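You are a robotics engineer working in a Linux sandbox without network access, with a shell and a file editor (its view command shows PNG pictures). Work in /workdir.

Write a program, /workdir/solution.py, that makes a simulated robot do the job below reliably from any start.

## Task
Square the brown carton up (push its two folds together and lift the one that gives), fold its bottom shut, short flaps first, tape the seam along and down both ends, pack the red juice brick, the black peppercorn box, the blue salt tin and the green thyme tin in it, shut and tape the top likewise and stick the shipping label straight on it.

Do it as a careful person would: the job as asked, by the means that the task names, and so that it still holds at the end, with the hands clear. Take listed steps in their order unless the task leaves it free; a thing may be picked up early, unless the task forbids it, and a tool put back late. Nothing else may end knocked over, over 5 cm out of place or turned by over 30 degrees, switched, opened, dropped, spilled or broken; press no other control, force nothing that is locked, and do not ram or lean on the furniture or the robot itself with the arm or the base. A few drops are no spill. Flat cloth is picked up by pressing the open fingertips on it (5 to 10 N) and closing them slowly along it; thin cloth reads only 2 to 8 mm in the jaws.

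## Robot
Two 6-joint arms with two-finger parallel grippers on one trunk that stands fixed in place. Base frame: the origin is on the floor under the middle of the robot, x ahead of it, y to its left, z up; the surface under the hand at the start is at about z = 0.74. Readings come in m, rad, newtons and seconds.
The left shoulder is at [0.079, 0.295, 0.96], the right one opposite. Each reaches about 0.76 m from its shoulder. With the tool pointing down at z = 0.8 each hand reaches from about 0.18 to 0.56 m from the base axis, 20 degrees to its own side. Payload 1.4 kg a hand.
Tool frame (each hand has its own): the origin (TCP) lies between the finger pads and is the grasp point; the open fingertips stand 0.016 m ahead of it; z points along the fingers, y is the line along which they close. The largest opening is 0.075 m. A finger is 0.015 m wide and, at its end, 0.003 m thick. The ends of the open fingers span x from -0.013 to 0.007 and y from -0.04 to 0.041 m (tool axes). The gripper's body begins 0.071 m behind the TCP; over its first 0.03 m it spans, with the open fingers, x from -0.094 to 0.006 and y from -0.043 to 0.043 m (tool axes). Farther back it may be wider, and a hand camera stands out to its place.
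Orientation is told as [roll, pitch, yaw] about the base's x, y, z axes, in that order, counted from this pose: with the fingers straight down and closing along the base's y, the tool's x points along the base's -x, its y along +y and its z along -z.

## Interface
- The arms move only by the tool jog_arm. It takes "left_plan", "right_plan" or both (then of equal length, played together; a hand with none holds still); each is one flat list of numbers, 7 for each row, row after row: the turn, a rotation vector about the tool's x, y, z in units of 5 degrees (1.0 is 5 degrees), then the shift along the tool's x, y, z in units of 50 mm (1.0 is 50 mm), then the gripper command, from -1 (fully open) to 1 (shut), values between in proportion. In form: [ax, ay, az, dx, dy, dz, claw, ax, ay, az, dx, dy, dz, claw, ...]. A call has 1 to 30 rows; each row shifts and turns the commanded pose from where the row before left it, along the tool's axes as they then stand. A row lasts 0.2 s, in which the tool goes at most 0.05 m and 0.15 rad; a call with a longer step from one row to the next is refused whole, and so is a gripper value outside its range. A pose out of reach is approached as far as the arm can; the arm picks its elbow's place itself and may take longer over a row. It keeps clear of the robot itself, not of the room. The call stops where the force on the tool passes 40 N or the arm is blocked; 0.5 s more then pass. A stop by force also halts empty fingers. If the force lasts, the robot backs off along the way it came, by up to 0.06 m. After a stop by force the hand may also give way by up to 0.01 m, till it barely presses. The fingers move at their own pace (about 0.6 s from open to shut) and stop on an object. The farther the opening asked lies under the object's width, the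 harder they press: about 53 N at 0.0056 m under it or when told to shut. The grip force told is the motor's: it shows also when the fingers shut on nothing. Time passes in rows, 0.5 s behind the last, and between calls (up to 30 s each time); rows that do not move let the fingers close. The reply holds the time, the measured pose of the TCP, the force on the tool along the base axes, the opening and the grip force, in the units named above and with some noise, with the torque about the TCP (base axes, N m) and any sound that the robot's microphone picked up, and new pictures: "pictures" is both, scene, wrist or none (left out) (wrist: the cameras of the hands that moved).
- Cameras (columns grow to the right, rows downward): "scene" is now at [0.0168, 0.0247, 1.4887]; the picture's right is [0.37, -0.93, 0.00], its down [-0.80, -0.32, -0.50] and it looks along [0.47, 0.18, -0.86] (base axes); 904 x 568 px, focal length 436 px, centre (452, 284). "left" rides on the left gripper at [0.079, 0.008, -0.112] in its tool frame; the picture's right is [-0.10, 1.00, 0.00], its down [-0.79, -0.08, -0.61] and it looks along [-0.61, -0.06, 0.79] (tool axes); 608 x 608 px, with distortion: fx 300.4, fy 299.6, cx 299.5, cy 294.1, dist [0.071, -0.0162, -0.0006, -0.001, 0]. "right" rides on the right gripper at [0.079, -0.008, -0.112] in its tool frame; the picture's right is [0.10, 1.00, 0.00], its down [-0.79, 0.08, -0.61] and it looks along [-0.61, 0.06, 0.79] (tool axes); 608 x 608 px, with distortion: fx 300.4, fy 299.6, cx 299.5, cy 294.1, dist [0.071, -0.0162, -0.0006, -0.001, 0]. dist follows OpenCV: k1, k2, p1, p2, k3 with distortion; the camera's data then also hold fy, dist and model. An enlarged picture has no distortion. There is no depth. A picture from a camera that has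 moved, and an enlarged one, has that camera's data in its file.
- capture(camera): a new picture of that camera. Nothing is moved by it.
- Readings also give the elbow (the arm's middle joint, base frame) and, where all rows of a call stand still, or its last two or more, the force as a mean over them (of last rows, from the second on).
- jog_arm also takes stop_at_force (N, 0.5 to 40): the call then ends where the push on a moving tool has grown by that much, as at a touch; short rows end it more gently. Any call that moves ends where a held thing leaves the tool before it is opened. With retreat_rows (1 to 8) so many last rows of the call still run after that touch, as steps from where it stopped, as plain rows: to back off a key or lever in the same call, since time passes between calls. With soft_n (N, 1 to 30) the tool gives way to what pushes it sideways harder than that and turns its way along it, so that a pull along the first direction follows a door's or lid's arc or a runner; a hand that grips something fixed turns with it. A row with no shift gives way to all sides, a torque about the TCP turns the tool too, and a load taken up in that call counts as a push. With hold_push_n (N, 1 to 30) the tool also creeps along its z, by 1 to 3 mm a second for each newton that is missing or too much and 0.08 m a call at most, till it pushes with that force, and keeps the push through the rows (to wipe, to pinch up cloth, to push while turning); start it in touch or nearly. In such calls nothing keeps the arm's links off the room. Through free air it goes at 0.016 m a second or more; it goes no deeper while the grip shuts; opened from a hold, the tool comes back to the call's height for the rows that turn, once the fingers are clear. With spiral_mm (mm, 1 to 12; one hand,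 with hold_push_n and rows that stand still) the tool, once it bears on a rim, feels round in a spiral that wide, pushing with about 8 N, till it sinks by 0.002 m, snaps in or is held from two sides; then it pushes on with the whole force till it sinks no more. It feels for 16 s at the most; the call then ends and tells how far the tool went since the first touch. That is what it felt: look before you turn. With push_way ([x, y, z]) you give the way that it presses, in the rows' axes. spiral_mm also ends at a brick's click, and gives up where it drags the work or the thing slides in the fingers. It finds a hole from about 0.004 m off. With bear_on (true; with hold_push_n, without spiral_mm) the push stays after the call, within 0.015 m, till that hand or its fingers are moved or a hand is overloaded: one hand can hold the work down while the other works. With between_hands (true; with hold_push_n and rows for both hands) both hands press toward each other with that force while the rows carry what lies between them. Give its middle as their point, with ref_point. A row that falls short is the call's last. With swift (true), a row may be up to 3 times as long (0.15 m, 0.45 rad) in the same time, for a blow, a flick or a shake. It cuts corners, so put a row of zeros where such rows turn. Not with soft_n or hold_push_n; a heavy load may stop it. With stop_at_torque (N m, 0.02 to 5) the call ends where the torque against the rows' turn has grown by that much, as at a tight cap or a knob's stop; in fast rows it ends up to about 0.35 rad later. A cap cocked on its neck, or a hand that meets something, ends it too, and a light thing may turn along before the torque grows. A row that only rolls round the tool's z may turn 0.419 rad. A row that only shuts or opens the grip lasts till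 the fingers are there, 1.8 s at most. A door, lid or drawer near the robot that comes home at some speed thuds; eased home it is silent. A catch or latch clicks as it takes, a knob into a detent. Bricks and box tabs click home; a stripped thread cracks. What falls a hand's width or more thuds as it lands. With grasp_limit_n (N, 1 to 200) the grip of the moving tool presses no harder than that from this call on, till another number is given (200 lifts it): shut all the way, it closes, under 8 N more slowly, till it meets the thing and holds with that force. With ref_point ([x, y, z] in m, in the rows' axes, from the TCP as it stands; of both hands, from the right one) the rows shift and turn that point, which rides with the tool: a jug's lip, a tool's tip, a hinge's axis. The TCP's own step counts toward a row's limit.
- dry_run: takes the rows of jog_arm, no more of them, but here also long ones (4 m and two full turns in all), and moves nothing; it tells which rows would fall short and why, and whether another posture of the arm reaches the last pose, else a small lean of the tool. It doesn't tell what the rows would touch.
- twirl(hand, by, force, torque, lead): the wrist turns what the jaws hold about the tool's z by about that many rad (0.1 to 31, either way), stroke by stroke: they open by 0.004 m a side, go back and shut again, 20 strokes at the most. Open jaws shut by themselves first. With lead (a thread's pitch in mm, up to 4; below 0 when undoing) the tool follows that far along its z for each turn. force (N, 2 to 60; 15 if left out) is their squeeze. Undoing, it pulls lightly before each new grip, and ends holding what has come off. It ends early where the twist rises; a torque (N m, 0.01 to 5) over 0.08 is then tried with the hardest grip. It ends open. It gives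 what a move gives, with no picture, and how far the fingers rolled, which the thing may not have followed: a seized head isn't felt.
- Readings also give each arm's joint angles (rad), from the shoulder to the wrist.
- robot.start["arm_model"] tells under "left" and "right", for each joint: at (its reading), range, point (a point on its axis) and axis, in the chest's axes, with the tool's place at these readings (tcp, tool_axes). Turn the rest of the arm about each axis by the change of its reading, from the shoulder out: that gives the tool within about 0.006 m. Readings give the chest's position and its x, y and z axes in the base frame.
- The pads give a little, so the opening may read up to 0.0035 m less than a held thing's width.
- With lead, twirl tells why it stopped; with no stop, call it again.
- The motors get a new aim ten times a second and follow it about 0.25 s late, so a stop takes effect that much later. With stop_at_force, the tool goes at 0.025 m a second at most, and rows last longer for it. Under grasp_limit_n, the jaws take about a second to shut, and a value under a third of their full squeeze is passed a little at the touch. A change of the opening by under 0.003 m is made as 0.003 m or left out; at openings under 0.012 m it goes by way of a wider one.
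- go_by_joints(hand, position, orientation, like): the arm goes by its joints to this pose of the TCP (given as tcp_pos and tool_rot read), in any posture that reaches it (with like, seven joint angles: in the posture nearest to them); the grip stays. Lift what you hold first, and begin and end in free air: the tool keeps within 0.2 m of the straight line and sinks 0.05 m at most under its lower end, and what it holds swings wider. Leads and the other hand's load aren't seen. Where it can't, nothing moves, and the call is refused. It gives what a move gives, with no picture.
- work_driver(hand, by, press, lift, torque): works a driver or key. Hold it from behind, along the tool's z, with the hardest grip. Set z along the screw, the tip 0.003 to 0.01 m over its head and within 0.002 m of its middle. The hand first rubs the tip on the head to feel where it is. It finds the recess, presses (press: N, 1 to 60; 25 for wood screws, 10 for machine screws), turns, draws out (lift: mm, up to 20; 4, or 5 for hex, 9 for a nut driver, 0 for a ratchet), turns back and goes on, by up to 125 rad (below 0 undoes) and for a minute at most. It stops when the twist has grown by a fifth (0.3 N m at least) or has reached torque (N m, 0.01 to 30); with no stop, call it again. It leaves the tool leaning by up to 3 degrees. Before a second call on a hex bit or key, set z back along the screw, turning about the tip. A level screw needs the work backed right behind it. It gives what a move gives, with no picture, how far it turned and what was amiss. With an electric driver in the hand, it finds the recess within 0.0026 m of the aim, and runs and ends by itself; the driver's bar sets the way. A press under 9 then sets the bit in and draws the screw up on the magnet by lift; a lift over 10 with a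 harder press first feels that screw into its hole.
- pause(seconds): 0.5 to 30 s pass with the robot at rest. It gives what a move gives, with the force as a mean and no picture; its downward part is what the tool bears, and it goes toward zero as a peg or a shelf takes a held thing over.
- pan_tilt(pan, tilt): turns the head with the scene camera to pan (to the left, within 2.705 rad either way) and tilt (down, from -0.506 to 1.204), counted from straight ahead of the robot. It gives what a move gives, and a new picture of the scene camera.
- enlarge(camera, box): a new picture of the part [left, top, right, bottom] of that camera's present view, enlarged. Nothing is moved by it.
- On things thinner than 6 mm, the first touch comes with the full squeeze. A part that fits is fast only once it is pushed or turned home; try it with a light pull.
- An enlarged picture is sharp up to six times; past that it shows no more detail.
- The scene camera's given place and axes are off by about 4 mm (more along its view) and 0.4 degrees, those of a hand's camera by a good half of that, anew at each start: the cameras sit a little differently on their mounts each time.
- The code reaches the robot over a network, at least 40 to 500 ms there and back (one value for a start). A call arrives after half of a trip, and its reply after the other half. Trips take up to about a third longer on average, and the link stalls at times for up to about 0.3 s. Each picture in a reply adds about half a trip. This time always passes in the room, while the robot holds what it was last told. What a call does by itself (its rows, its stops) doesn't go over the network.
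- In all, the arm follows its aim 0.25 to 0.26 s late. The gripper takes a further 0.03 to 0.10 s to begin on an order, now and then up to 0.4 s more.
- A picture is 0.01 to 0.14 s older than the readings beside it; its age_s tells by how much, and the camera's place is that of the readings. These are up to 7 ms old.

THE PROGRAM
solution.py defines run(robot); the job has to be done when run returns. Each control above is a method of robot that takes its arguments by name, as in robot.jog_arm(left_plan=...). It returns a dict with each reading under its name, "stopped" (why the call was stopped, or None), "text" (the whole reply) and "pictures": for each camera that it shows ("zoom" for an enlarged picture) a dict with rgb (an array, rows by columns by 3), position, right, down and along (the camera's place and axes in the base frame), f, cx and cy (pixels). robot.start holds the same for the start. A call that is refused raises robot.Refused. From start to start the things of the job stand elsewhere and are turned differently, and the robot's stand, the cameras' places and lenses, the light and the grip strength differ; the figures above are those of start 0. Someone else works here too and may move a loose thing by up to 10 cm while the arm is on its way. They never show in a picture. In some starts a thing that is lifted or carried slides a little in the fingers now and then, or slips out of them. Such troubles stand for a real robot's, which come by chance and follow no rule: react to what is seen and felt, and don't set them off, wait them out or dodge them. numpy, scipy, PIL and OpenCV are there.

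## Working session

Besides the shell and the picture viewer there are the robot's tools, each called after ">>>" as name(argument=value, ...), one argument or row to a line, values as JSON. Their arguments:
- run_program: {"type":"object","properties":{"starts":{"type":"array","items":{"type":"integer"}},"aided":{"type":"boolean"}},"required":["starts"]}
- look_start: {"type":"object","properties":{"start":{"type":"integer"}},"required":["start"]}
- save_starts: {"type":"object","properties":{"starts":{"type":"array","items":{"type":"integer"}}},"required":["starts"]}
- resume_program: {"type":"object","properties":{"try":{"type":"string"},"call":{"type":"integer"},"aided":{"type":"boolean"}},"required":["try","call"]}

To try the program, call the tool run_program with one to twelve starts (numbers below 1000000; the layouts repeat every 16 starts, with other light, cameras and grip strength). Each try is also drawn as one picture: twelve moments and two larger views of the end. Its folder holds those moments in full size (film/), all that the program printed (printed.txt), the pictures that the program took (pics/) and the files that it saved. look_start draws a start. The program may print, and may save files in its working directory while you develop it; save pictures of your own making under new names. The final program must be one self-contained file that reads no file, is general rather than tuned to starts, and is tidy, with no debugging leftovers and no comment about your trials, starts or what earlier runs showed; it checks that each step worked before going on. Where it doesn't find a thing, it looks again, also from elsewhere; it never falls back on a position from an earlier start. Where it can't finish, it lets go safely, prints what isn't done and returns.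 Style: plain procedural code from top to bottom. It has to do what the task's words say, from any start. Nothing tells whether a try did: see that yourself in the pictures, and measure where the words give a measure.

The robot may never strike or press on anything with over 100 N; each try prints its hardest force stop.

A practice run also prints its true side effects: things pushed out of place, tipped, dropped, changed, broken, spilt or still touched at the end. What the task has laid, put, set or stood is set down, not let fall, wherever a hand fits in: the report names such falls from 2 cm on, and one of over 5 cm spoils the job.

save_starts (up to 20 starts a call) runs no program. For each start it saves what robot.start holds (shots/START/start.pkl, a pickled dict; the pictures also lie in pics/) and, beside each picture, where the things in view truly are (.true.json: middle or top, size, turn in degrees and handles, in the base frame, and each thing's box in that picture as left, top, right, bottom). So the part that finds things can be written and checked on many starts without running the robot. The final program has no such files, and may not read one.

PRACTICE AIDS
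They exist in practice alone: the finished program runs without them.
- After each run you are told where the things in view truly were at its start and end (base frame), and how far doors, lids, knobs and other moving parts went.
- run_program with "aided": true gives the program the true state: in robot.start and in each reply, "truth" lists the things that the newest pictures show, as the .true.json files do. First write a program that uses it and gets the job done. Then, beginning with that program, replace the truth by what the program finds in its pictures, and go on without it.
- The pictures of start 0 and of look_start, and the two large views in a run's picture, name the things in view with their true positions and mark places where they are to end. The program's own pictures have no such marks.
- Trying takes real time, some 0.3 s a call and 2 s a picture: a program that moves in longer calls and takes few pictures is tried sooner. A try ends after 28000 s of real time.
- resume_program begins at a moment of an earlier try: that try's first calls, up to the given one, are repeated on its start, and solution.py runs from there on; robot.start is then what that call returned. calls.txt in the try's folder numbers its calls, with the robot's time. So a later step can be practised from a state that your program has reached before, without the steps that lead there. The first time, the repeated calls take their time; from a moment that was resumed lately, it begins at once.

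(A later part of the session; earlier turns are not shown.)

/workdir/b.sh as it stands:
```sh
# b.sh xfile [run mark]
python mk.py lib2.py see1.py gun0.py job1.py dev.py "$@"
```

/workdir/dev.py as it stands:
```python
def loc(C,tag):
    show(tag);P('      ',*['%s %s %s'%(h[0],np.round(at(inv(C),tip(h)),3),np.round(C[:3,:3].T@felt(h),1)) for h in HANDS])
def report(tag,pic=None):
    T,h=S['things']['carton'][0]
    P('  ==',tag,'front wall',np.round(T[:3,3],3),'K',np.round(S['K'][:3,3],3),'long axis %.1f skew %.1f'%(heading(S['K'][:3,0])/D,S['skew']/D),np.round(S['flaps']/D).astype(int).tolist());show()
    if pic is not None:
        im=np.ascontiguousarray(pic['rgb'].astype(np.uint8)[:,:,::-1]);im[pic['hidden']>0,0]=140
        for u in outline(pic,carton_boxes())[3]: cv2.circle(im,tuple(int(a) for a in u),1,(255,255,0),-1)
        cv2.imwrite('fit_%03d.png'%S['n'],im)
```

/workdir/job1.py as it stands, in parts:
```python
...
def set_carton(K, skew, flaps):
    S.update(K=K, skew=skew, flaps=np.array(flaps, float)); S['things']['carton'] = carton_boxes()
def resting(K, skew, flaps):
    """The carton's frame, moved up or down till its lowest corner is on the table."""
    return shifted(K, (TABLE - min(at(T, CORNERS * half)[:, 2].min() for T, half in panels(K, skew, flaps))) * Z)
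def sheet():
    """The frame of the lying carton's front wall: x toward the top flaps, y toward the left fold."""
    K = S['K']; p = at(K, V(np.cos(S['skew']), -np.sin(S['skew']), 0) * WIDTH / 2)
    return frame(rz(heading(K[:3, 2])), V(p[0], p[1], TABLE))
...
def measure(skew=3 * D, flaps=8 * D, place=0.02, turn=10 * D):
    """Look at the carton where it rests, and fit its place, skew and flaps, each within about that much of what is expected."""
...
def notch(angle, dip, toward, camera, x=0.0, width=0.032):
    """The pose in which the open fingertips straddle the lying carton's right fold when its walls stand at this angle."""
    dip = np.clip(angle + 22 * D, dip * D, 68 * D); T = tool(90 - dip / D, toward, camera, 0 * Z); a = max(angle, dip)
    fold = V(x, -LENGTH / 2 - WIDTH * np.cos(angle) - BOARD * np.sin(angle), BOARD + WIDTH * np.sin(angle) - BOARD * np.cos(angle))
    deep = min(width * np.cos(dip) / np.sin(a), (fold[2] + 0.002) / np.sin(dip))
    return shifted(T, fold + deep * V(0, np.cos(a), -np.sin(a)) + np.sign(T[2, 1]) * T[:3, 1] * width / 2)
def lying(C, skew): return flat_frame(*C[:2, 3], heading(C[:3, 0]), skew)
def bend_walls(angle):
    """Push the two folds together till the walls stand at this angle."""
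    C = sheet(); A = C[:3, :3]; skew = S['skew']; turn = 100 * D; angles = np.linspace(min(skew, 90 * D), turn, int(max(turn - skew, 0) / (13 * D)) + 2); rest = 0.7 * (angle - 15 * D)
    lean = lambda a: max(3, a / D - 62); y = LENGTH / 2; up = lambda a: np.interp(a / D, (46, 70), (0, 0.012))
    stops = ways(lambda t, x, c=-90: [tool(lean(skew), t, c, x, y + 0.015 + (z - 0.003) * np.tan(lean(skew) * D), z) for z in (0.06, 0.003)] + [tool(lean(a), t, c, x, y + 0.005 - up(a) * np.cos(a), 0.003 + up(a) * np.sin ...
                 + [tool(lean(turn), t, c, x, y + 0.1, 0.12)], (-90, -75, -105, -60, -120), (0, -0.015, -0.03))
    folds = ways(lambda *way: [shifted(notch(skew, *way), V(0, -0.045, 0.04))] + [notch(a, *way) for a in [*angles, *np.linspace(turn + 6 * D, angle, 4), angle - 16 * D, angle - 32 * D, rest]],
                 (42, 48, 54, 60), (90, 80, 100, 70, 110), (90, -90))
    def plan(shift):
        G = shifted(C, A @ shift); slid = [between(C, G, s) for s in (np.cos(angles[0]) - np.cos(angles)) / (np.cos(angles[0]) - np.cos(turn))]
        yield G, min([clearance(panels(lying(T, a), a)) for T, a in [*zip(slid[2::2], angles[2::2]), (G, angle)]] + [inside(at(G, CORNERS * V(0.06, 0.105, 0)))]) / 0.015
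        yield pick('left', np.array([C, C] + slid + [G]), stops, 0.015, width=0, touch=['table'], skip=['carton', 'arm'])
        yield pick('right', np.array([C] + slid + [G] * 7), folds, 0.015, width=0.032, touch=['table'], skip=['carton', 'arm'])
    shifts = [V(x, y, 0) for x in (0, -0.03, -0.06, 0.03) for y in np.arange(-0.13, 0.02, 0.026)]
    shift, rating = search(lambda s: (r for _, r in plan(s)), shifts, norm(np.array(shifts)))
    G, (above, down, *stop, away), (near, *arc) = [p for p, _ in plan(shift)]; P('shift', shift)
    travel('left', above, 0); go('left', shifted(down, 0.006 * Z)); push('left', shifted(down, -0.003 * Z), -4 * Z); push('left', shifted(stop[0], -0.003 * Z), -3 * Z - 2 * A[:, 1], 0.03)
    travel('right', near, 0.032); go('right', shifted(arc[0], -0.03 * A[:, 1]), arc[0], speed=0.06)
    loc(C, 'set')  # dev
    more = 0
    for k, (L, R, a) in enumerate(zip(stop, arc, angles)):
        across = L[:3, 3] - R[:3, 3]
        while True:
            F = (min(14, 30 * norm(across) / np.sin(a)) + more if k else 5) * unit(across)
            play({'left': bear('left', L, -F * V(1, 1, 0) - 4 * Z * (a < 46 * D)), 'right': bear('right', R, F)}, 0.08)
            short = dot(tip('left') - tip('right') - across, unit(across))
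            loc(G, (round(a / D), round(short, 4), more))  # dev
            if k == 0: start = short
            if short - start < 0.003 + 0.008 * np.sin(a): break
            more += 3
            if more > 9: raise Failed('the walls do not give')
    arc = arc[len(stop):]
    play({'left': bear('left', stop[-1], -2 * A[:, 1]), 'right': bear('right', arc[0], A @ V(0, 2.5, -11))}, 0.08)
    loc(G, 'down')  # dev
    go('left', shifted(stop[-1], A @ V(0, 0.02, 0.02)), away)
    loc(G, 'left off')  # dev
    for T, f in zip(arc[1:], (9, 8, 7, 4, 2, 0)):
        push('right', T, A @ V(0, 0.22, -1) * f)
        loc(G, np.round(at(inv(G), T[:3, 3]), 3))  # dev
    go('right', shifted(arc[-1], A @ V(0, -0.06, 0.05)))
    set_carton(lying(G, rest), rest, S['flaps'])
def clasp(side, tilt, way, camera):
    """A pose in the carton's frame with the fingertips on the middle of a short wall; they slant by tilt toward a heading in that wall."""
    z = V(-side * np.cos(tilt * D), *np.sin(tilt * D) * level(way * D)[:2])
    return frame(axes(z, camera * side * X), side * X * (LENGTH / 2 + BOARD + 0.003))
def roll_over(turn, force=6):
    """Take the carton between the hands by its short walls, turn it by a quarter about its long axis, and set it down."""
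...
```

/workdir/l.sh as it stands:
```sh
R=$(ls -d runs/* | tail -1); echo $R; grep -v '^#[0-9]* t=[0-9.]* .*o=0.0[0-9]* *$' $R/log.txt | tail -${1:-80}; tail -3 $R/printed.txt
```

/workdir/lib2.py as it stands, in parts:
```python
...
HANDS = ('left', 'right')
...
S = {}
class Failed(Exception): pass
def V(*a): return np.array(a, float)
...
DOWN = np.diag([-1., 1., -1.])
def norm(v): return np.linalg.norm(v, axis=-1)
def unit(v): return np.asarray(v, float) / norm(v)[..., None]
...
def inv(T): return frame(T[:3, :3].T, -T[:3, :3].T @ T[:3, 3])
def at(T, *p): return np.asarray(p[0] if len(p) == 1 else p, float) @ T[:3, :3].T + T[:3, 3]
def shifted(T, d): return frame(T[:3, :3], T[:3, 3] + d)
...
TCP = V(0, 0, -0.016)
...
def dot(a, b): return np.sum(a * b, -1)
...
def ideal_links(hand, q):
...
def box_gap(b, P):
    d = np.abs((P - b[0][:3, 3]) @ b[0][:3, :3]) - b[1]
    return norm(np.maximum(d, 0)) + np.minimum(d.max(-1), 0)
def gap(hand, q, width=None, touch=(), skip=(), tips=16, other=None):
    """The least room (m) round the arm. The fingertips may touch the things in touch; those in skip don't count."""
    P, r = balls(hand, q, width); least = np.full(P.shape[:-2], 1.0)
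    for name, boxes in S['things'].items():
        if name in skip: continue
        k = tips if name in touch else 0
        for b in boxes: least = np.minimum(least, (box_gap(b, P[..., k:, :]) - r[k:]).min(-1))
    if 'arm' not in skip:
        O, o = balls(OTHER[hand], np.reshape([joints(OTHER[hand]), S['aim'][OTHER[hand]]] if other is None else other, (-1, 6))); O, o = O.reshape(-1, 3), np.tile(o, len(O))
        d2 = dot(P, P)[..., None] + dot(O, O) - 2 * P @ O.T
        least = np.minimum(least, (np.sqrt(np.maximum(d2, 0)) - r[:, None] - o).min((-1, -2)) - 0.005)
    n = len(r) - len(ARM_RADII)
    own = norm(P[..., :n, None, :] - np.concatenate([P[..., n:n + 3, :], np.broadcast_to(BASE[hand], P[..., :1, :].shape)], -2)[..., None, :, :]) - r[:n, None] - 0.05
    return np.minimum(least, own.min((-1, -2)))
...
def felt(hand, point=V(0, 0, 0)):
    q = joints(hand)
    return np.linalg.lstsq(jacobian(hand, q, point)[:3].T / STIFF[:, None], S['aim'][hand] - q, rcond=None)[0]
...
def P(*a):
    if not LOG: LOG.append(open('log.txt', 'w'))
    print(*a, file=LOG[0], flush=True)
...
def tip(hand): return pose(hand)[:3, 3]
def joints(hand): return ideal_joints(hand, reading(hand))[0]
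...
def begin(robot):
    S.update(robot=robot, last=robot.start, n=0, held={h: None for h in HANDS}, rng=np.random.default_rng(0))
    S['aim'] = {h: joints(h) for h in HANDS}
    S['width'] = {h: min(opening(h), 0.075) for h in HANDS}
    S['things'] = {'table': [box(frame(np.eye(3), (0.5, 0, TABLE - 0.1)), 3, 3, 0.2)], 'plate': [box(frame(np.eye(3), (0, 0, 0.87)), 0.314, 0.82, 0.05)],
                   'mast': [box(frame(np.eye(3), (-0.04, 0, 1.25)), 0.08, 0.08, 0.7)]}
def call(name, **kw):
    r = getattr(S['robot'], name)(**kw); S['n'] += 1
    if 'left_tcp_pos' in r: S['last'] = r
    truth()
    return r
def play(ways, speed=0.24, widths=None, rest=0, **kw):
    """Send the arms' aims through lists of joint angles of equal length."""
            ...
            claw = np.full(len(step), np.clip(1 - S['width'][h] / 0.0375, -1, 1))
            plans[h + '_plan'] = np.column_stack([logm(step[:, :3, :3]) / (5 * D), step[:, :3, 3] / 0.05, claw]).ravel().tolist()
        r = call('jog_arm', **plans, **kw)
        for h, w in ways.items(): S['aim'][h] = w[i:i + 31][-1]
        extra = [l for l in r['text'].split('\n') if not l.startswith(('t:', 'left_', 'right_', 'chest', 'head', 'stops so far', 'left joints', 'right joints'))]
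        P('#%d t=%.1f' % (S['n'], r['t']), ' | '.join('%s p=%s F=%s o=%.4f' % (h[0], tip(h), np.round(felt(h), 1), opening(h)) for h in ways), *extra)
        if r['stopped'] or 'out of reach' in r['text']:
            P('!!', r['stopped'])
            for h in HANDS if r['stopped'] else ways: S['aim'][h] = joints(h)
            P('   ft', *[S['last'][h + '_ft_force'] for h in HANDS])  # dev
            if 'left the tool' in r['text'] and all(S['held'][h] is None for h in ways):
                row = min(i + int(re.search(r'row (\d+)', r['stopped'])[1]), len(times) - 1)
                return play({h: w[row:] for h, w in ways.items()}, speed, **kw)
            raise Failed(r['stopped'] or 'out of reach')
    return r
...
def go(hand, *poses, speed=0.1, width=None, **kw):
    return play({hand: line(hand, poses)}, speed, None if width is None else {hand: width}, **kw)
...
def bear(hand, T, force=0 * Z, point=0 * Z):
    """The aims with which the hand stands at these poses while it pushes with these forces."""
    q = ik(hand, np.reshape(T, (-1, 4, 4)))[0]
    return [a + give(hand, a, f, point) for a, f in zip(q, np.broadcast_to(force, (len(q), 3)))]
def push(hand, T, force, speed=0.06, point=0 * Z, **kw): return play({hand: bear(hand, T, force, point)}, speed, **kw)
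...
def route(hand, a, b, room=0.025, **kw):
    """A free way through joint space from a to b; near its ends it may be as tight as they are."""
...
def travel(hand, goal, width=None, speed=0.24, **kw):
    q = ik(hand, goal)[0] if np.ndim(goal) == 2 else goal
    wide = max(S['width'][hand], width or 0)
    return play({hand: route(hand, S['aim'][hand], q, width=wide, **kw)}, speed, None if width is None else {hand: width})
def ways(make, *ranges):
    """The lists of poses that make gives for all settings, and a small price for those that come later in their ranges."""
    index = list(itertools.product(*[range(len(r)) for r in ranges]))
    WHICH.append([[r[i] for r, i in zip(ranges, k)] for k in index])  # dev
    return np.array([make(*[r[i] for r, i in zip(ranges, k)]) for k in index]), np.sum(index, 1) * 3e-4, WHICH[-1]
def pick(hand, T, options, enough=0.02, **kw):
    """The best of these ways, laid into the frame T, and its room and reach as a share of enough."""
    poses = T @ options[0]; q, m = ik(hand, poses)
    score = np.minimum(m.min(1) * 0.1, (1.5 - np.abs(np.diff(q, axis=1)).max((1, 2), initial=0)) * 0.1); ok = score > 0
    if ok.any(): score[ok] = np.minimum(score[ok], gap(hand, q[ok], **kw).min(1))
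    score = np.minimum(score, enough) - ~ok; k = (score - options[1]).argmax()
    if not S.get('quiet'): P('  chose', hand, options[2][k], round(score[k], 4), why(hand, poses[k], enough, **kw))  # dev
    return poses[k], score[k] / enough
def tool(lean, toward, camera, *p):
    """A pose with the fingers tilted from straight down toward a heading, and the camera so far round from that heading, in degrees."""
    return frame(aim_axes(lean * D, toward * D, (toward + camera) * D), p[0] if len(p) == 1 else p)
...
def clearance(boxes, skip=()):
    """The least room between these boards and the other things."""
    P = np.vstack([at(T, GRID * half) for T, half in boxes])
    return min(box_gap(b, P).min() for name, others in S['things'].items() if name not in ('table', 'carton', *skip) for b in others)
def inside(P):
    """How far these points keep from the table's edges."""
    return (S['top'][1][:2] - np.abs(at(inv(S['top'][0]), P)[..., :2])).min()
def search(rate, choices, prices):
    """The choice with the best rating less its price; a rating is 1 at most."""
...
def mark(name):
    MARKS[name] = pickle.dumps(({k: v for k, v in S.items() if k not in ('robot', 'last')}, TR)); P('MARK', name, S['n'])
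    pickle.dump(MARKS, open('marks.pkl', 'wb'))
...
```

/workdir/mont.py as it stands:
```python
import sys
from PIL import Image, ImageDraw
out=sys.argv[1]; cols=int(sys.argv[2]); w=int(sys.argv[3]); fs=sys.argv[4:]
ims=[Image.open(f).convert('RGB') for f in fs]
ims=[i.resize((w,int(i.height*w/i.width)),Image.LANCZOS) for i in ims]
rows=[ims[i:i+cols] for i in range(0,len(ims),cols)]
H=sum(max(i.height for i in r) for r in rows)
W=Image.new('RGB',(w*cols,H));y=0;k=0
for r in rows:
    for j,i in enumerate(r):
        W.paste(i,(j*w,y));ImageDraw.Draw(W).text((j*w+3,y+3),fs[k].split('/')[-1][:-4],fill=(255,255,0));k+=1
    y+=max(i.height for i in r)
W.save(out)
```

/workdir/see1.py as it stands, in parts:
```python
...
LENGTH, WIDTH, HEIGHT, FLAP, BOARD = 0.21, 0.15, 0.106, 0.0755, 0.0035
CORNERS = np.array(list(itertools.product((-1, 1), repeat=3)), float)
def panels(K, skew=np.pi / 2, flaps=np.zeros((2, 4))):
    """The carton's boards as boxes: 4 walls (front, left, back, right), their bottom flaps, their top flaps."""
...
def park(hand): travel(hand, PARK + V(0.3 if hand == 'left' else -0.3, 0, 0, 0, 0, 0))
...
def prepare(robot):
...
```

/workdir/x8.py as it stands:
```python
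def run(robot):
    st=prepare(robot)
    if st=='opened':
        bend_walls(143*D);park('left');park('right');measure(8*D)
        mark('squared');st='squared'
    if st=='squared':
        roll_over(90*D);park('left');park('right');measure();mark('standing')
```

```bash
cd /workdir && python - <<'E'
s=open('lib2.py').read()
s=s.replace("d = np.abs((P - b[0][:3, 3]) @ b[0][:3, :3]) - b[1]","d = np.abs((P - b[0][..., None, :3, 3]) @ b[0][..., :3, :3]) - b[1]")
s=s.replace("def gap(hand, q, width=None, touch=(), skip=(), tips=16, other=None):","def gap(hand, q, width=None, touch=(), skip=(), tips=16, other=None, carton=None):")
s=s.replace("""    for name, boxes in S['things'].items():
        if name in skip: continue""","""    for name, boxes in {**S['things'], **({'carton': carton} if carton else {})}.items():
        if name in skip: continue""")
open('lib2.py','w').write(s)
s=open('job1.py').read()
s=s.replace("def resting(","""def stages(states):
    \"\"\"The carton's boards, each with a frame for every one of these states.\"\"\"
    return [(np.array([b[0] for b in same]), same[0][1]) for same in zip(*[panels(*state) for state in states])]
def resting(""",1)
s=s.replace("lean = lambda a: max(3, a / D - 62)","lean = lambda a: max(3, a / D - 50)")
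s=s.replace("""        yield pick('left', np.array([C, C] + slid + [G]), stops, 0.015, width=0, touch=['table'], skip=['carton', 'arm'])
""","""        frames = np.array([C, C] + slid + [G]); walls = stages([(lying(T, a), a) for T, a in zip(frames, [skew, skew, *angles, turn])])
        yield pick('left', frames, stops, 0.015, width=0, touch=['table', 'carton'], skip=['arm'], carton=walls)
""")
open('job1.py','w').write(s)
E
sh b.sh x8.py 033 opened; timeout 100 python mock.py 6 2>&1 | tail -3; grep -E "chose|search|UNREACH|shift" log.txt
```

```text
runs/033_start6 call 106
  File "<string>", line 605, in run
  File "<string>", line 558, in bend_walls
sol.Failed: the walls do not give
  search 0.27 price 0.10
  chose left [-90, -0.03] 0.0041 {'red juice brick': ((0.01), 9), 'label': ((0.004), 1)}
  chose right [48, 90, 90] 0.015 {}
shift [-0.06  -0.078  0.   ]
```

>>> resume_program(
  try="033_start6",
  call=106,
  aided=true,
)

```text
start 6: the program ran to its end; ended at 250 s after 50 calls; force stops 0; side effects: none; picture: runs/039_start6/film.png
truly, at the start (base frame, m): brown carton middle [0.505, 0.1, 0.742], turned -90.0 degrees; red juice brick middle [0.398, 0.269, 0.758], turned 2.0 degrees; brown carton inside top [0.458, 0.1, 0.818], turned -90.0 degrees; black peppercorn box middle [0.41, 0.37, 0.755], turned 0.0 degrees; blue salt tin middle [0.594, 0.443, 0.76], turned -133.0 degrees; green thyme tin middle [0.488, 0.39, 0.759], turned -179.0 degrees; shipping label middle [0.65, 0.3, 0.815], turned -90.0 degrees; brown carton back bottom flap middle [0.414, -0.05, 0.751], turned to 0.0 degrees (shut 90.0, open 0.0); brown carton front bottom flap middle [0.414, 0.1, 0.742], turned to 0.0 degrees (shut 90.0, open 0.0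); brown carton left bottom flap middle [0.418, 0.13, 0.748], turned to 0.0 degrees (shut 90.0, open 0.0); brown carton right bottom flap middle [0.418, -0.08, 0.744], turned to -0.0 degrees (shut 90.0, open 0.0); brown carton back wall middle [0.505, -0.05, 0.751], turned to 178.0 degrees (shut 90.0, open 0.0); brown carton left wall middle [0.505, 0.13, 0.748], turned to 2.0 degrees (shut 90.0, open 0.0); brown carton back top flap middle [0.596, -0.05, 0.751], turned to 0.0 degrees (shut 90.0, open 0.0); brown carton left top flap middle [0.592, 0.13, 0.748], turned to 0.0 degrees (shut 90.0, open 0.0); brown carton front top flap middle [0.596, 0.1, 0.742], turned to 0.0 degrees (shut 90.0, open 0.0)
truly, at the end (base frame, m): brown carton middle [0.451, 0.065, 0.742], turned -91.0 degrees; red juice brick middle [0.398, 0.269, 0.758], turned 2.0 degrees; brown carton inside top [0.404, 0.065, 0.818], turned -91.0 degrees; black peppercorn box middle [0.41, 0.37, 0.755], turned 0.0 degrees; blue salt tin middle [0.594, 0.443, 0.76], turned -133.0 degrees; green thyme tin middle [0.488, 0.39, 0.759], turned -179.0 degrees; shipping label middle [0.65, 0.3, 0.815], turned -90.0 degrees; brown carton back bottom flap middle [0.369, 0.068, 0.92], turned to -40.5 degrees (shut 90.0, open 0.0); brown carton left bottom flap middle [0.365, 0.174, 0.819], turned to 0.0 degrees (shut 90.0, open 0.0); purple shallot pot middle [0.4, -0.47, 0.76], turned 90.0 degrees; brown carton left wall middle [0.452, 0.173, 0.819], turned to 90.9 degrees (shut 90.0, open 0.0); green chives pot middle [0.4, -0.545, 0.76], turned 90.0 degrees; blue thyme pot middle [0.475, -0.47, 0.76], turned 90.0 degrees; brown carton back wall middle [0.451, 0.067, 0.895], turned to 89.1 degrees (shut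 90.0, open 0.0)
truly, parts that move: brown carton back bottom flap turns from 90 (shut) to 0 (open) degrees: 0 at the start, -41.4 to 0 on the way, -40.5 at the end; brown carton front bottom flap turns from 90 (shut) to 0 (open) degrees: 0 at the start, 0 to 1.3 on the way, 1.1 at the end; brown carton left bottom flap turns from 90 (shut) to 0 (open) degrees: 0 at the start, 0 to 0 on the way, 0 at the end; brown carton right bottom flap turns from 90 (shut) to 0 (open) degrees: -0 at the start, -0.8 to -0 on the way, -0.7 at the end; brown carton back wall turns from 90 (shut) to 0 (open) degrees: 178 at the start, 45 to 178 on the way, 89.1 at the end; brown carton left wall turns from 90 (shut) to 0 (open) degrees: 2 at the start, 2 to 135 on the way, 90.9 at the end; brown carton back top flap turns from 90 (shut) to 0 (open) degrees: 0 at the start, 0 to 0.1 on the way, 0.1 at the end; brown carton left top flap turns from 90 (shut) to 0 (open) degrees: 0 at the start, 0 to 0 on the way, 0 at the end
```

```bash
cd /workdir && sh l.sh 110 | cut -c1-200
```

```text
runs/039_start6
  search 0.27 price 0.10
  chose left [-90, -0.03] 0.0041 {'red juice brick': ((0.01), 9), 'label': ((0.004), 1)}
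  chose right [48, 90, 90] 0.015 {}
shift [-0.06  -0.078  0.   ]
   T set ([0.53, 0.11, 0.742], -92.0, 0) bbf:-41 lw:15 rw:15
       l [-0.032  0.102 -0.002] [-0.1 -1.  -2. ] r [ 0.002 -0.227  0.036] [ 0.3  3.  -2.2]
   T (16, np.float64(-0.0018), 0) ([0.53, 0.111, 0.742], -92.0, 0) bbf:-41 lw:15 rw:15
       l [ 0.028  0.179 -0.002] [ 0.5 -3.8 -2.2] r [ 0.062 -0.147  0.037] [-0.4  7.2 -2.4]
   T (28, np.float64(-0.0105), 0) ([0.53, 0.11, 0.742], -92.0, 0) bbf:-41 lw:28 rw:28
       l [ 0.027  0.175 -0.002] [  1.3 -12.3  -2.6] r [ 0.061 -0.131  0.069] [-2.  12.2 -3.8]
   T (40, np.float64(-0.0286), 0) ([0.529, 0.109, 0.743], -92.0, 1) bbf:-41 lw:52 rw:52
       l [ 0.027  0.175 -0.001] [  0.9 -12.4  -2.6] r [ 0.056 -0.097  0.114] [-2.2  5.2 -6.4]
   T (52, np.float64(-0.0147), 0) ([0.521, 0.1, 0.751], -93.0, 5) bbf:-41 lw:52 rw:52
       l [ 0.022  0.168 -0.001] [  0.  -11.6   2.4] r [ 0.047 -0.093  0.139] [-1.1  4.7 -8.5]
   T (64, np.float64(0.0081), 0) ([0.519, 0.098, 0.756], -93.0, 7) bbf:-41 lw:52 rw:52
       l [ 0.019  0.166 -0.   ] [ -0.9 -12.    3.6] r [ 0.043 -0.09   0.149] [-1.3  4.  -7.8]
   T (76, np.float64(0.0274), 0) ([0.516, 0.098, 0.761], -94.0, 9) bbf:-41 lw:52 rw:52
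       l [0.017 0.164 0.001] [ -1.8 -12.2   3.6] r [ 0.036 -0.086  0.159] [-1.7  4.5 -7.8]
   T (76, np.float64(0.0252), 3) ([0.515, 0.098, 0.761], -94.0, 9) bbf:-41 lw:53 rw:53
       l [0.017 0.163 0.   ] [ -1.5 -14.4   3.7] r [ 0.035 -0.084  0.16 ] [-1.8  7.2 -9.2]
   T (76, np.float64(0.021), 6) ([0.515, 0.096, 0.76], -94.0, 9) bbf:-41 lw:56 rw:56
       l [0.016 0.161 0.   ] [ -1.3 -16.2   4. ] r [ 0.034 -0.08   0.161] [ -2.    9.7 -10.3]
   T (76, np.float64(0.0078), 9) ([0.51, 0.087, 0.758], -94.0, 8) bbf:-41 lw:64 rw:64
       l [0.011 0.152 0.001] [ -0.5 -16.8   4.3] r [ 0.03  -0.073  0.163] [ -2.   11.8 -11.1]
#122 t=189.7 l p=[0.4541 0.126  0.7654] F=[ 0.4 -3.8  2.3] o=0.0000 | r p=[ 0.4601 -0.0158  0.878 ] F=[ 0.   7.4 -3.5] o=0.0314 stopped in row 2 (right hand): the held thing left the tool; the command
!! stopped in row 2 (right hand): the held thing left the tool; the commanded pose is now the measured one
   ft [1.0, 0.7, -0.7] [1.2, -1.1, 1.1]
   T (88, np.float64(-0.0861), 9) ([0.467, -0.004, 0.762], -98.0, 11) bbf:-41 lw:135 rw:135
       l [-0.017  0.079  0.033] [-0.2 -1.   0.9] r [-0.007 -0.049  0.134] [-0.3  5.4 -1.6]
   T (100, np.float64(-0.0764), 9) ([0.461, 0.008, 0.762], -96.0, 11) bbf:-41 lw:135 rw:135
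       l [-0.028  0.079  0.039] [ 0.1 -3.2 -0.5] r [-0.014 -0.037  0.133] [-0.6  4.2 -2.5]
   T down ([0.462, -0.005, 0.746], -96.0, 2) bbf:-41 lw:131 rw:131
       l [-0.03   0.101  0.024] [-0.2  0.7 -0.7] r [-0.008 -0.05   0.119] [ 0.  -1.3 -3.5]
   T left off ([0.462, -0.005, 0.742], -96.0, 0) bbf:-41 lw:128 rw:128
       l [-0.032  0.199  0.114] [0.1 3.5 1.7] r [-0.007 -0.052  0.118] [-0.1 -1.  -3.5]
   T [ 0.    -0.029  0.131] ([0.465, 0.0, 0.742], -96.0, 0) bbf:-41 lw:135 rw:135
       l [-0.031  0.199  0.114] [0.2 3.5 1.6] r [-0.005 -0.032  0.107] [ 0.   0.1 -2.9]
   T [ 0.    -0.005  0.114] ([0.469, 0.023, 0.742], -96.0, 0) bbf:-41 lw:135 rw:135
       l [-0.031  0.199  0.114] [0.2 3.4 1.5] r [-0.002 -0.009  0.106] [-0.2  1.7 -6.4]
   T [0.    0.012 0.091] ([0.47, 0.027, 0.742], -95.0, 0) bbf:-41 lw:135 rw:135
       l [-0.032  0.201  0.114] [0.2 3.1 1.4] r [-0.001 -0.003  0.104] [  0.3   5.8 -12.1]
   T [ 0.    -0.012  0.119] ([0.47, 0.027, 0.742], -96.0, 0) bbf:-41 lw:135 rw:135
       l [-0.031  0.201  0.114] [0.1 3.  1.4] r [ 0.    -0.008  0.107] [ 0.1 -0.4 -0.6]
   T [ 0.    -0.044  0.139] ([0.467, 0.024, 0.742], -97.0, 0) bbf:-41 lw:123 rw:123
       l [-0.031  0.201  0.114] [0.1 3.  1.3] r [-0.002 -0.037  0.128] [ 0.5 -2.   1.5]
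   T [ 0.    -0.095  0.147] ([0.468, 0.023, 0.742], -96.0, 0) bbf:-41 lw:104 rw:104
       l [-0.031  0.201  0.114] [0.2 3.  1.3] r [-0.004 -0.084  0.147] [ 0.5 -2.7  1.2]
  == measured 1.00 front wall [0.469 0.023 0.742] K [0.469 0.024 0.818] long axis 83.9 skew 91.0 [[0, 0, -42, 0], [2, 0, -1, 0]]
   T  ([0.468, 0.023, 0.742], -96.0, 0) bbf:-41
MARK squared 137
  search 0.55 price 0.04
  chose left [28, 120, 1] 0.0109 {'reach': ((0.12), 10, [-0.1, 0.9, 1.3, 1.4, -1.1, 1.4]), 'red juice brick': ((0.011), 0)}
  chose right [28, 120, -1] 0.0117 {'reach': ((0.12), 10, [-0.2, 0.9, 1.5, 1.4, 1.0, 1.3]), 'table': ((0.013), 1)}
goal [ 0.42   -0.03    0.1047]
   T [0] ([0.468, 0.023, 0.742], -96.0, 0) lw:91 rw:91
       l [0.488 0.174 0.824] [-1.7  0.8 -0.8] r [ 0.456 -0.121  0.819] [-3.4 -4.7 -2.3]
   T [1] ([0.471, 0.026, 0.742], -97.0, 0) bbf:-41 lw:89 rw:89
       l [0.484 0.136 0.827] [ 0.4 -2.5 -2.6] r [ 0.458 -0.084  0.82 ] [-1.4 -0.7 -2. ]
   T [1] ([0.472, 0.026, 0.742], -97.0, 0) bbf:-41 lw:89 rw:89
       l [0.483 0.134 0.827] [-0.6 -6.9 -2.9] r [ 0.458 -0.083  0.82 ] [-1.1  3.8 -2.3]
   T [2] ([0.469, 0.026, 0.758], -96.0, 1) bbf:-41 lw:88 rw:88
       l [0.481 0.134 0.843] [-2.  -5.3 -2.4] r [ 0.457 -0.083  0.837] [-1.7  2.8 -1.9]
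   T [3] ([0.464, 0.029, 0.766], -86.0, 13) bbf:-41 lw:68 rw:68
       l [0.463 0.116 0.871] [-3.4 -1.  -0.1] r [ 0.451 -0.091  0.867] [-3.8 -0.3 -1.7]
   T [4] ([0.456, 0.03, 0.778], -87.0, 20) bbf:-41 lw:58 rw:58
       l [0.449 0.101 0.899] [-1.6  0.7 -0.2] r [ 0.437 -0.092  0.892] [-4.  -5.   0.1]
   T [5] ([0.451, 0.054, 0.742], -91.0, 0) bbf:-40 lw:75 rw:75
       l [0.442 0.09  0.923] [-0.3 -0.8 -1.1] r [ 0.43  -0.098  0.908] [-4.8 -7.5  0.4]
   T [6] ([0.451, 0.054, 0.742], -91.0, 0) bbf:-40 lw:75 rw:75
       l [0.434 0.081 0.93 ] [-0.6 -0.8 -1.1] r [ 0.426 -0.107  0.921] [-3.  -5.1  0.9]
   T [7] ([0.451, 0.054, 0.742], -91.0, 0) bbf:-40 lw:75 rw:75
       l [0.426 0.073 0.925] [-0.1 -1.4 -1.1] r [ 0.42  -0.116  0.914] [-2.2 -4.6  1.4]
   T [8] ([0.451, 0.054, 0.742], -90.0, 0) bbf:-40 lw:74 rw:74
       l [0.418 0.064 0.911] [-0.5 -1.3 -1.4] r [ 0.418 -0.124  0.899] [-1.2 -4.4  0.5]
   T [9] ([0.451, 0.054, 0.742], -90.0, 0) bbf:-40 lw:70 rw:70
       l [0.42  0.056 0.907] [ 0.6 -1.6 -5.3] r [ 0.419 -0.125  0.875] [-0.4 -3.5 -0.2]
   T [9] ([0.451, 0.054, 0.742], -90.0, 0) bbf:-40 lw:70 rw:70
       l [0.421 0.058 0.905] [ 0.   3.8 -5.5] r [ 0.421 -0.132  0.87 ] [-1.1 -4.8  0.4]
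   T [10] ([0.451, 0.054, 0.742], -90.0, 0) bbf:-40 lw:87 rw:87
       l [0.422 0.1   0.915] [ 0.5  2.4 -9.2] r [ 0.421 -0.174  0.871] [-0.4 -4.1 -0.2]
  == measured 0.10 front wall [ 0.318 -0.053  0.869] K [ 0.394 -0.056  0.869] long axis 89.2 skew 88.7 [[0, -2, -42, 0], [4, 0, -1, 0]]
   T  ([0.451, 0.065, 0.742], -91.0, 0) bbf:-40 lw:91
MARK standing 156
```

```bash
cd /workdir && python - <<'E'
s=open('job1.py').read()
a=s.index("def bend_walls(");b=s.index("def clasp(")
s=s[:a]+'''def bend_walls(angle):
    """Push the two folds together, and press the walls on over to this angle, from which they spring back."""
    C = sheet(); A = C[:3, :3]; skew = S['skew']; turn = 100 * D; angles = np.linspace(min(skew, 90 * D), turn, int(max(turn - skew, 0) / (13 * D)) + 2); rest = angle - 44 * D
    lean = lambda a: max(3, a / D - 50); y = LENGTH / 2 + 0.004
    stops = ways(lambda t, x: [tool(lean(skew), t, -90, x, y + 0.011 + z * np.tan(lean(skew) * D), z) for z in (0.06, 0)] + [tool(lean(a), t, -90, x, y, 0.001) for a in angles] + [tool(lean(turn), t, -90, x, y + 0.1, 0.12)],
                 (-90, -75, -105, -60), (0, -0.015, -0.03))
    folds = ways(lambda *way: [shifted(notch(skew, *way), V(0, -0.045, 0.04))] + [notch(a, *way) for a in [skew, *angles, *np.linspace(turn + 6 * D, angle, 4), angle - 15 * D, angle - 30 * D, rest]],
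                 (42, 48, 54, 60), (90, 80, 100, 70, 110), (90, -90))
    def plan(shift):
        G = shifted(C, A @ shift); frames = np.array([C, C] + [G] * (len(angles) + 1))
        yield G, min([clearance(panels(lying(G, a), a)) for a in (skew, 60 * D, turn, angle)] + [inside(at(G, CORNERS * V(0.06, 0.105, 0)))]) / 0.015
        yield pick('left', frames, stops, 0.015, width=0, touch=['table', 'carton'], skip=['arm'], carton=stages([(lying(T, a), a) for T, a in zip(frames, [skew, skew, *angles, turn])]))
        yield pick('right', np.array([*frames] + [G] * 6), folds, 0.015, width=0.032, touch=['table'], skip=['carton', 'arm'])
    shifts = [V(x, y, 0) for x in (0, -0.03, -0.06, 0.03) for y in np.arange(-0.13, 0.02, 0.026)]
    shift, rating = search(lambda s: (r for _, r in plan(s)), shifts, norm(np.array(shifts)))
    G, (above, down, *stop, away), (near, first, *arc) = [p for p, _ in plan(shift)]; P('shift', shift)
    def squeeze(L, R, force, weight, speed=0.08):
        across = L[:3, 3] - R[:3, 3]; F = force * unit(across)
        play({'left': bear('left', L, -F * V(1, 1, 0) - weight * Z), 'right': bear('right', R, F)}, speed)
        loc(G, round(force, 1))  # dev
        return dot(tip('left') - tip('right') - across, unit(across))
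    travel('left', above, 0); go('left', shifted(down, 0.009 * Z)); push('left', down, -4 * Z)
    travel('right', near, 0.032); go('right', shifted(first, -0.03 * A[:, 1]), first, speed=0.06)
    squeeze(shifted(stop[0], -A @ shift), first, 4, 3, 0.03); loose, more = squeeze(stop[0], arc[0], 5, 3, 0.05), 0
    for L, R, a in zip(stop[1:], arc[1:], angles[1:]):
        while squeeze(L, R, min(13, 30 * norm(L[:3, 3] - R[:3, 3]) / np.sin(a)) + more, 3) - loose > 0.003 + 0.012 * np.sin(a):
            more += 2.5
            if more > 8: raise Failed('the walls do not give')
        more = max(0, more - 2.5)
    arc = arc[len(stop):]
    play({'left': bear('left', stop[-1], -2 * A[:, 1]), 'right': bear('right', arc[0], A @ V(0, 2.5, -12))}, 0.08)
    loc(G, 'down')  # dev
    go('left', shifted(stop[-1], A @ V(0, 0.02, 0.02)), away)
    loc(G, 'left off')  # dev
    for T, f in zip(arc[1:], (11, 10, 10, 4, 2, 0)):
        push('right', T, A @ V(0, 0.2, -1) * f)
        loc(G, np.round(at(inv(G), T[:3, 3]), 3))  # dev
    go('right', shifted(arc[-1], A @ V(0, -0.06, 0.05)))
    set_carton(lying(G, rest), rest, S['flaps'])
'''+s[b:]
open('job1.py','w').write(s)
s=open('lib2.py').read()
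s=s.replace("            for h in HANDS if r['stopped'] else ways: S['aim'][h] = joints(h)\n","            for h in HANDS if r['stopped'] else ways: S['aim'][h] = joints(h); S['adrift'].add(h)\n")
s=s.replace("S.update(robot=robot, last=robot.start, n=0,","S.update(robot=robot, last=robot.start, n=0, adrift=set(),")
s=s.replace("""    return play({hand: route(hand, S['aim'][hand], q, width=wide, **kw)}, speed, None if width is None else {hand: width})
""","""    play({hand: route(hand, S['aim'][hand], q, width=wide, **kw)}, speed, None if width is None else {hand: width})
    if hand in S['adrift']:
        T = ideal_links(hand, S['aim'][hand])[0]; S['adrift'].remove(hand)
        r = call('go_by_joints', hand=hand, position=at(T, TCP).tolist(), orientation=Rotation.from_matrix(T[:3, :3] @ DOWN).as_euler('xyz').tolist())
        P('sync', hand, np.round(felt(hand), 1), r['t'], r['text'][:150])  # dev
""")
open('lib2.py','w').write(s)
open('x8.py','w').write('''def run(robot):
    st=prepare(robot)
    if st=='opened':
        S['adrift']=set(HANDS)
        bend_walls(136*D);park('left');park('right');measure(8*D)
        mark('squared');st='squared'
    if st=='squared':
        roll_over(90*D);park('left');park('right');measure();mark('standing')
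''')
E
sh b.sh x8.py 033 opened
```

```text
runs/033_start6 call 106
```

>>> resume_program(
  try="033_start6",
  call=106,
  aided=true,
)

```text
start 6: the program ran to its end; ended at 246 s after 48 calls; force stops 0; side effects: none; picture: runs/040_start6/film.png
truly, at the start (base frame, m): brown carton middle [0.505, 0.1, 0.742], turned -90.0 degrees; red juice brick middle [0.398, 0.269, 0.758], turned 2.0 degrees; brown carton inside top [0.458, 0.1, 0.818], turned -90.0 degrees; black peppercorn box middle [0.41, 0.37, 0.755], turned 0.0 degrees; blue salt tin middle [0.594, 0.443, 0.76], turned -133.0 degrees; green thyme tin middle [0.488, 0.39, 0.759], turned -179.0 degrees; shipping label middle [0.65, 0.3, 0.815], turned -90.0 degrees; brown carton back bottom flap middle [0.414, -0.05, 0.751], turned to 0.0 degrees (shut 90.0, open 0.0); brown carton front bottom flap middle [0.414, 0.1, 0.742], turned to 0.0 degrees (shut 90.0, open 0.0); brown carton left bottom flap middle [0.418, 0.13, 0.748], turned to 0.0 degrees (shut 90.0, open 0.0); brown carton right bottom flap middle [0.418, -0.08, 0.744], turned to -0.0 degrees (shut 90.0, open 0.0); brown carton back wall middle [0.505, -0.05, 0.751], turned to 178.0 degrees (shut 90.0, open 0.0); brown carton left wall middle [0.505, 0.13, 0.748], turned to 2.0 degrees (shut 90.0, open 0.0); brown carton back top flap middle [0.596, -0.05, 0.751], turned to 0.0 degrees (shut 90.0, open 0.0); brown carton left top flap middle [0.592, 0.13, 0.748], turned to 0.0 degrees (shut 90.0, open 0.0); brown carton front top flap middle [0.596, 0.1, 0.742], turned to 0.0 degrees (shut 90.0, open 0.0)
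truly, at the end (base frame, m): brown carton middle [0.42, 0.04, 0.742], turned -90.0 degrees; red juice brick middle [0.398, 0.269, 0.758], turned 2.0 degrees; black peppercorn box middle [0.41, 0.37, 0.755], turned 0.0 degrees; blue salt tin middle [0.594, 0.443, 0.76], turned -133.0 degrees; green thyme tin middle [0.488, 0.39, 0.759], turned -179.0 degrees; shipping label middle [0.65, 0.3, 0.815], turned -90.0 degrees; purple shallot pot middle [0.4, -0.47, 0.76], turned 90.0 degrees; brown carton back bottom flap middle [0.338, -0.038, 0.898], turned to -40.2 degrees (shut 90.0, open 0.0); green chives pot middle [0.4, -0.545, 0.76], turned 90.0 degrees; blue thyme pot middle [0.475, -0.47, 0.76], turned 90.0 degrees; brown carton right bottom flap middle [0.332, -0.105, 0.806], turned to -0.5 degrees (shut 90.0, open 0.0); brown carton left bottom flap middle [0.334, 0.108, 0.809], turned to 0.0 degrees (shut 90.0, open 0.0)
truly, parts that move: brown carton back bottom flap turns from 90 (shut) to 0 (open) degrees: 0 at the start, -41.4 to 0 on the way, -40.2 at the end; brown carton front bottom flap turns from 90 (shut) to 0 (open) degrees: 0 at the start, 0 to 0.8 on the way, 0.8 at the end; brown carton left bottom flap turns from 90 (shut) to 0 (open) degrees: 0 at the start, 0 to 0 on the way, 0 at the end; brown carton right bottom flap turns from 90 (shut) to 0 (open) degrees: -0 at the start, -0.8 to -0 on the way, -0.5 at the end; brown carton back wall turns from 90 (shut) to 0 (open) degrees: 178 at the start, 45 to 178 on the way, 132.4 at the end; brown carton left wall turns from 90 (shut) to 0 (open) degrees: 2 at the start, 2 to 135 on the way, 57.9 at the end; brown carton back top flap turns from 90 (shut) to 0 (open) degrees: 0 at the start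, 0 to 0.1 on the way, 0.1 at the end; brown carton left top flap turns from 90 (shut) to 0 (open) degrees: 0 at the start, 0 to 0 on the way, 0 at the end
```

```bash
cd /workdir && sh l.sh 110 | cut -c1-200
```

```text
runs/040_start6
  search 0.18 price 0.06
  chose left [-75, -0.03] 0.0026 {'red juice brick': ((0.006), 9), 'label': ((0.003), 1)}
  chose right [60, 70, 90] 0.0066 {'reach': ((0.1), 13, [0.5, 1.1, 0.6, 1.0, 0.3, 1.0]), 'red tape gun': ((0.007), 2)}
shift [-0.03  -0.052  0.   ]
sync left [ 0.3 -0.5 -1.6] 167.7 t: 167.7
left_tcp_pos: [0.5027, 0.2426, 0.8238]
left_tool_rot: [-0.037, 0.051, 0.255]
left_ft_force: [-5.9, 0.9, 0.2]
left_moment: [0.04, 0.03, -0.03]
sync right [ 0.   1.2 -0.9] 174.0 t: 174.0
left_tcp_pos: [0.5048, 0.2393, 0.762]
left_tool_rot: [-0.031, 0.04, 0.253]
left_ft_force: [-3.1, 1.6, 4.7]
left_moment: [0.01, -0.52, 0.01]
l
   T 4 ([0.53, 0.125, 0.742], -92.0, 0) bbf:-41 lw:15 rw:15
       l [0.002 0.168 0.003] [ 0.1 -4.2 -3.7] r [ 0.032 -0.169  0.039] [-0.   3.4 -1.1]
   T 5 ([0.503, 0.073, 0.742], -93.0, 0) bbf:-41 lw:12 rw:12
       l [-0.023  0.116  0.   ] [ 0.1 -5.6 -3. ] r [ 0.006 -0.223  0.031] [-0.6  3.3  1.1]
   T 13 ([0.502, 0.071, 0.742], -93.0, 0) bbf:-41 lw:23 rw:23
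       l [-0.023  0.111  0.001] [  0.9 -12.8  -2.8] r [ 0.001 -0.213  0.059] [-1.5 10.9 -1.1]
   T 13 ([0.502, 0.07, 0.742], -93.0, 0) bbf:-41 lw:40 rw:40
       l [-0.024  0.112  0.   ] [  0.9 -12.6  -2.7] r [ 0.001 -0.191  0.096] [-0.9 10.6 -4.6]
   T 11.9 ([0.502, 0.063, 0.742], -93.0, 0) bbf:-41 lw:65 rw:65
       l [-0.024  0.106 -0.001] [  0.6 -10.5  -2. ] r [ 0.002 -0.15   0.134] [-1.   6.3 -6.5]
   T 9.9 ([0.501, 0.055, 0.742], -93.0, 0) bbf:-41 lw:79 rw:79
       l [-0.024  0.099 -0.001] [ 0.4 -7.5 -1.1] r [ 0.002 -0.127  0.145] [-1.   3.7 -5.5]
   T 8.6 ([0.499, 0.055, 0.742], -94.0, 1) bbf:-41 lw:89 rw:89
       l [-0.024  0.1   -0.   ] [-0.1 -5.1 -0.7] r [-0.    -0.103  0.149] [-0.7  2.3 -3.9]
   T 7.7 ([0.493, 0.053, 0.743], -94.0, 1) bbf:-41 lw:100 rw:100
       l [-0.028  0.099  0.   ] [-0.1 -3.7 -0.1] r [-0.004 -0.078  0.148] [-0.8  1.5 -2.7]
   T 7.1 ([0.492, 0.054, 0.743], -95.0, 1) bbf:-41 lw:110 rw:110
       l [-0.028  0.099 -0.   ] [-0.3 -2.1  0. ] r [-0.006 -0.055  0.143] [-0.2  1.8 -2.5]
   T down ([0.491, 0.052, 0.742], -95.0, 0) bbf:-41 lw:116 rw:116
       l [-0.031  0.103  0.001] [ 0.2 -0.6  1.2] r [-0.006 -0.048  0.133] [ 0.6 -0.3 -9.1]
   T left off ([0.491, 0.052, 0.742], -95.0, 0) bbf:-41 lw:116 rw:116
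       l [-0.035  0.207  0.11 ] [0.2 2.  2.4] r [-0.006 -0.047  0.132] [ 0.6 -0.4 -9. ]
   T [ 0.005 -0.034  0.134] ([0.491, 0.051, 0.742], -95.0, 0) bbf:-41 lw:128 rw:128
       l [-0.034  0.207  0.11 ] [0.2 1.9 2.3] r [-0.005 -0.024  0.116] [ 0.3 -1.9 -6.2]
   T [ 0.005 -0.014  0.121] ([0.49, 0.045, 0.742], -95.0, 0) bbf:-41 lw:135 rw:135
       l [-0.034  0.207  0.11 ] [0.2 1.8 2.3] r [-0.007 -0.016  0.105] [ 0.8  0.6 -7. ]
   T [0.005 0.002 0.104] ([0.495, 0.054, 0.742], -95.0, 0) bbf:-41 lw:135 rw:135
       l [-0.034  0.207  0.11 ] [0.2 1.8 2.2] r [-0.004 -0.006  0.104] [  1.    3.3 -11.3]
   T [ 0.005 -0.024  0.128] ([0.494, 0.046, 0.742], -95.0, 0) bbf:-41 lw:135 rw:135
       l [-0.034  0.207  0.11 ] [0.2 1.7 2.2] r [-0.001 -0.018  0.107] [ 0.6 -2.   1.1]
   T [ 0.005 -0.057  0.143] ([0.496, 0.044, 0.742], -95.0, 0) bbf:-41 lw:119 rw:119
       l [-0.034  0.207  0.11 ] [0.2 1.7 2.2] r [-0.    -0.051  0.132] [ 0.5 -1.1  0.8]
   T [ 0.005 -0.09   0.148] ([0.496, 0.044, 0.742], -95.0, 0) bbf:-41 lw:106 rw:106
       l [-0.034  0.208  0.111] [0.2 1.6 2.1] r [-0.001 -0.084  0.146] [ 0.9 -0.9  0.6]
  == measured 1.00 front wall [0.497 0.044 0.742] K [0.497 0.041 0.818] long axis 85.2 skew 88.0 [[-2, 0, -41, 0], [2, 0, -1, 0]]
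   T  ([0.496, 0.044, 0.742], -95.0, 0) bbf:-41
MARK squared 135
  search 0.78 price 0.02
  chose left [28, 100, -1] 0.0155 {'reach': ((0.19), 0, [0.2, 1.1, 1.8, -0.9, -1.3, -1.4]), 'table': ((0.019), 1), 'red juice brick': ((0.02), 1), 'green thyme tin': ((0.016), 0)}
  chose right [35, 120, -1] 0.0191 {'reach': ((0.19), 10, [-0.1, 0.9, 1.5, 1.3, 1.0, 1.4]), 'table': ((0.02), 1)}
goal [0.42   0.     0.0873]
   T [0] ([0.496, 0.044, 0.742], -95.0, 0) lw:88 rw:88
       l [0.511 0.193 0.819] [-0.1 -0.3  0.9] r [ 0.489 -0.111  0.823] [-0.5  0.2  0.1]
   T [1] ([0.496, 0.043, 0.742], -95.0, 0) bbf:-41 lw:89 rw:89
       l [0.508 0.152 0.823] [ 0.4 -1.1  0.1] r [ 0.484 -0.069  0.821] [ 1.   1.8 -0.2]
   T [1] ([0.496, 0.042, 0.742], -94.0, 0) bbf:-41 lw:89 rw:89
       l [0.506 0.151 0.823] [-0.3 -5.5 -1.1] r [ 0.484 -0.067  0.822] [ 0.7  5.8 -0.4]
   T [2] ([0.492, 0.042, 0.756], -94.0, 1) bbf:-41 lw:90 rw:90
       l [0.504 0.151 0.839] [-0.3 -5.5 -0.1] r [ 0.483 -0.067  0.839] [0.1 4.6 0. ]
   T [3] ([0.459, 0.038, 0.781], -94.0, 16) bbf:-41 lw:95 rw:95
       l [0.49  0.146 0.868] [-0.4 -6.1 -1.2] r [ 0.47  -0.072  0.866] [-0.6  2.8  1.1]
   T [4] ([0.427, 0.031, 0.808], -95.0, 28) bbf:-41 lw:96 rw:96
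       l [0.476 0.139 0.89 ] [-0.4 -5.8 -0.5] r [ 0.461 -0.08   0.89 ] [-0.9  2.1  1.7]
   T [5] ([0.427, 0.008, 0.742], -94.0, 0) bbf:-40 lw:94 rw:94
       l [0.46  0.127 0.904] [-0.2 -3.6  0.3] r [ 0.448 -0.085  0.907] [-0.6  1.7  1.5]
   T [6] ([0.427, 0.008, 0.742], -94.0, 0) bbf:-40 lw:88 rw:88
       l [0.439 0.114 0.912] [ 1.3 -1.2  0. ] r [ 0.436 -0.085  0.924] [-0.3 -0.   0.5]
   T [7] ([0.427, 0.008, 0.742], -94.0, 0) bbf:-40 lw:88 rw:88
       l [0.427 0.108 0.916] [ 0.3 -1.3 -0.8] r [ 0.426 -0.09   0.919] [-0.2 -0.8  0.8]
   T [8] ([0.427, 0.008, 0.742], -94.0, 0) bbf:-40 lw:87 rw:87
       l [0.417 0.101 0.906] [ 0.1 -1.4 -1.1] r [ 0.425 -0.096  0.917] [-0.8 -0.2 -2.2]
   T [9] ([0.427, 0.008, 0.743], -94.0, 1) bbf:-40 lw:88 rw:88
       l [0.423 0.099 0.905] [ 0.1 -1.5 -4.9] r [ 0.428 -0.094  0.915] [ 2.1  2.6 -7.8]
   T [9] ([0.427, 0.008, 0.742], -94.0, 1) bbf:-40 lw:88 rw:88
       l [0.424 0.101 0.904] [ 0.9  1.9 -5.8] r [ 0.428 -0.097  0.915] [ 2.  -1.5 -8.5]
   T [10] ([0.428, 0.023, 0.742], -92.0, 0) bbf:-40 lw:58 rw:58
       l [0.42  0.149 0.872] [-0.1  0.9 -0.2] r [ 0.427 -0.149  0.895] [ 0.5  2.1 -6.1]
  == measured 0.18 front wall [0.312 0.003 0.869] K [0.389 0.003 0.869] long axis 90.8 skew 89.8 [[2, 0, -41, -9], [-2, 0, -1, 0]]
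   T  ([0.42, 0.04, 0.742], -90.0, 0) bbf:-40
MARK standing 154
```

```bash
cd /workdir && ls runs/040_start6/film/ && python mont.py v/a.png 3 520 $(ls runs/040_start6/film/*.png | sed -n '7,12p')
```

```text
00_163s.png
01_173s.png
02_183s.png
03_193s.png
04_205s.png
05_208s.png
06_208s.png
07_220s.png
08_232s.png
09_245s.png
10_245s.png
11_246s.png
```

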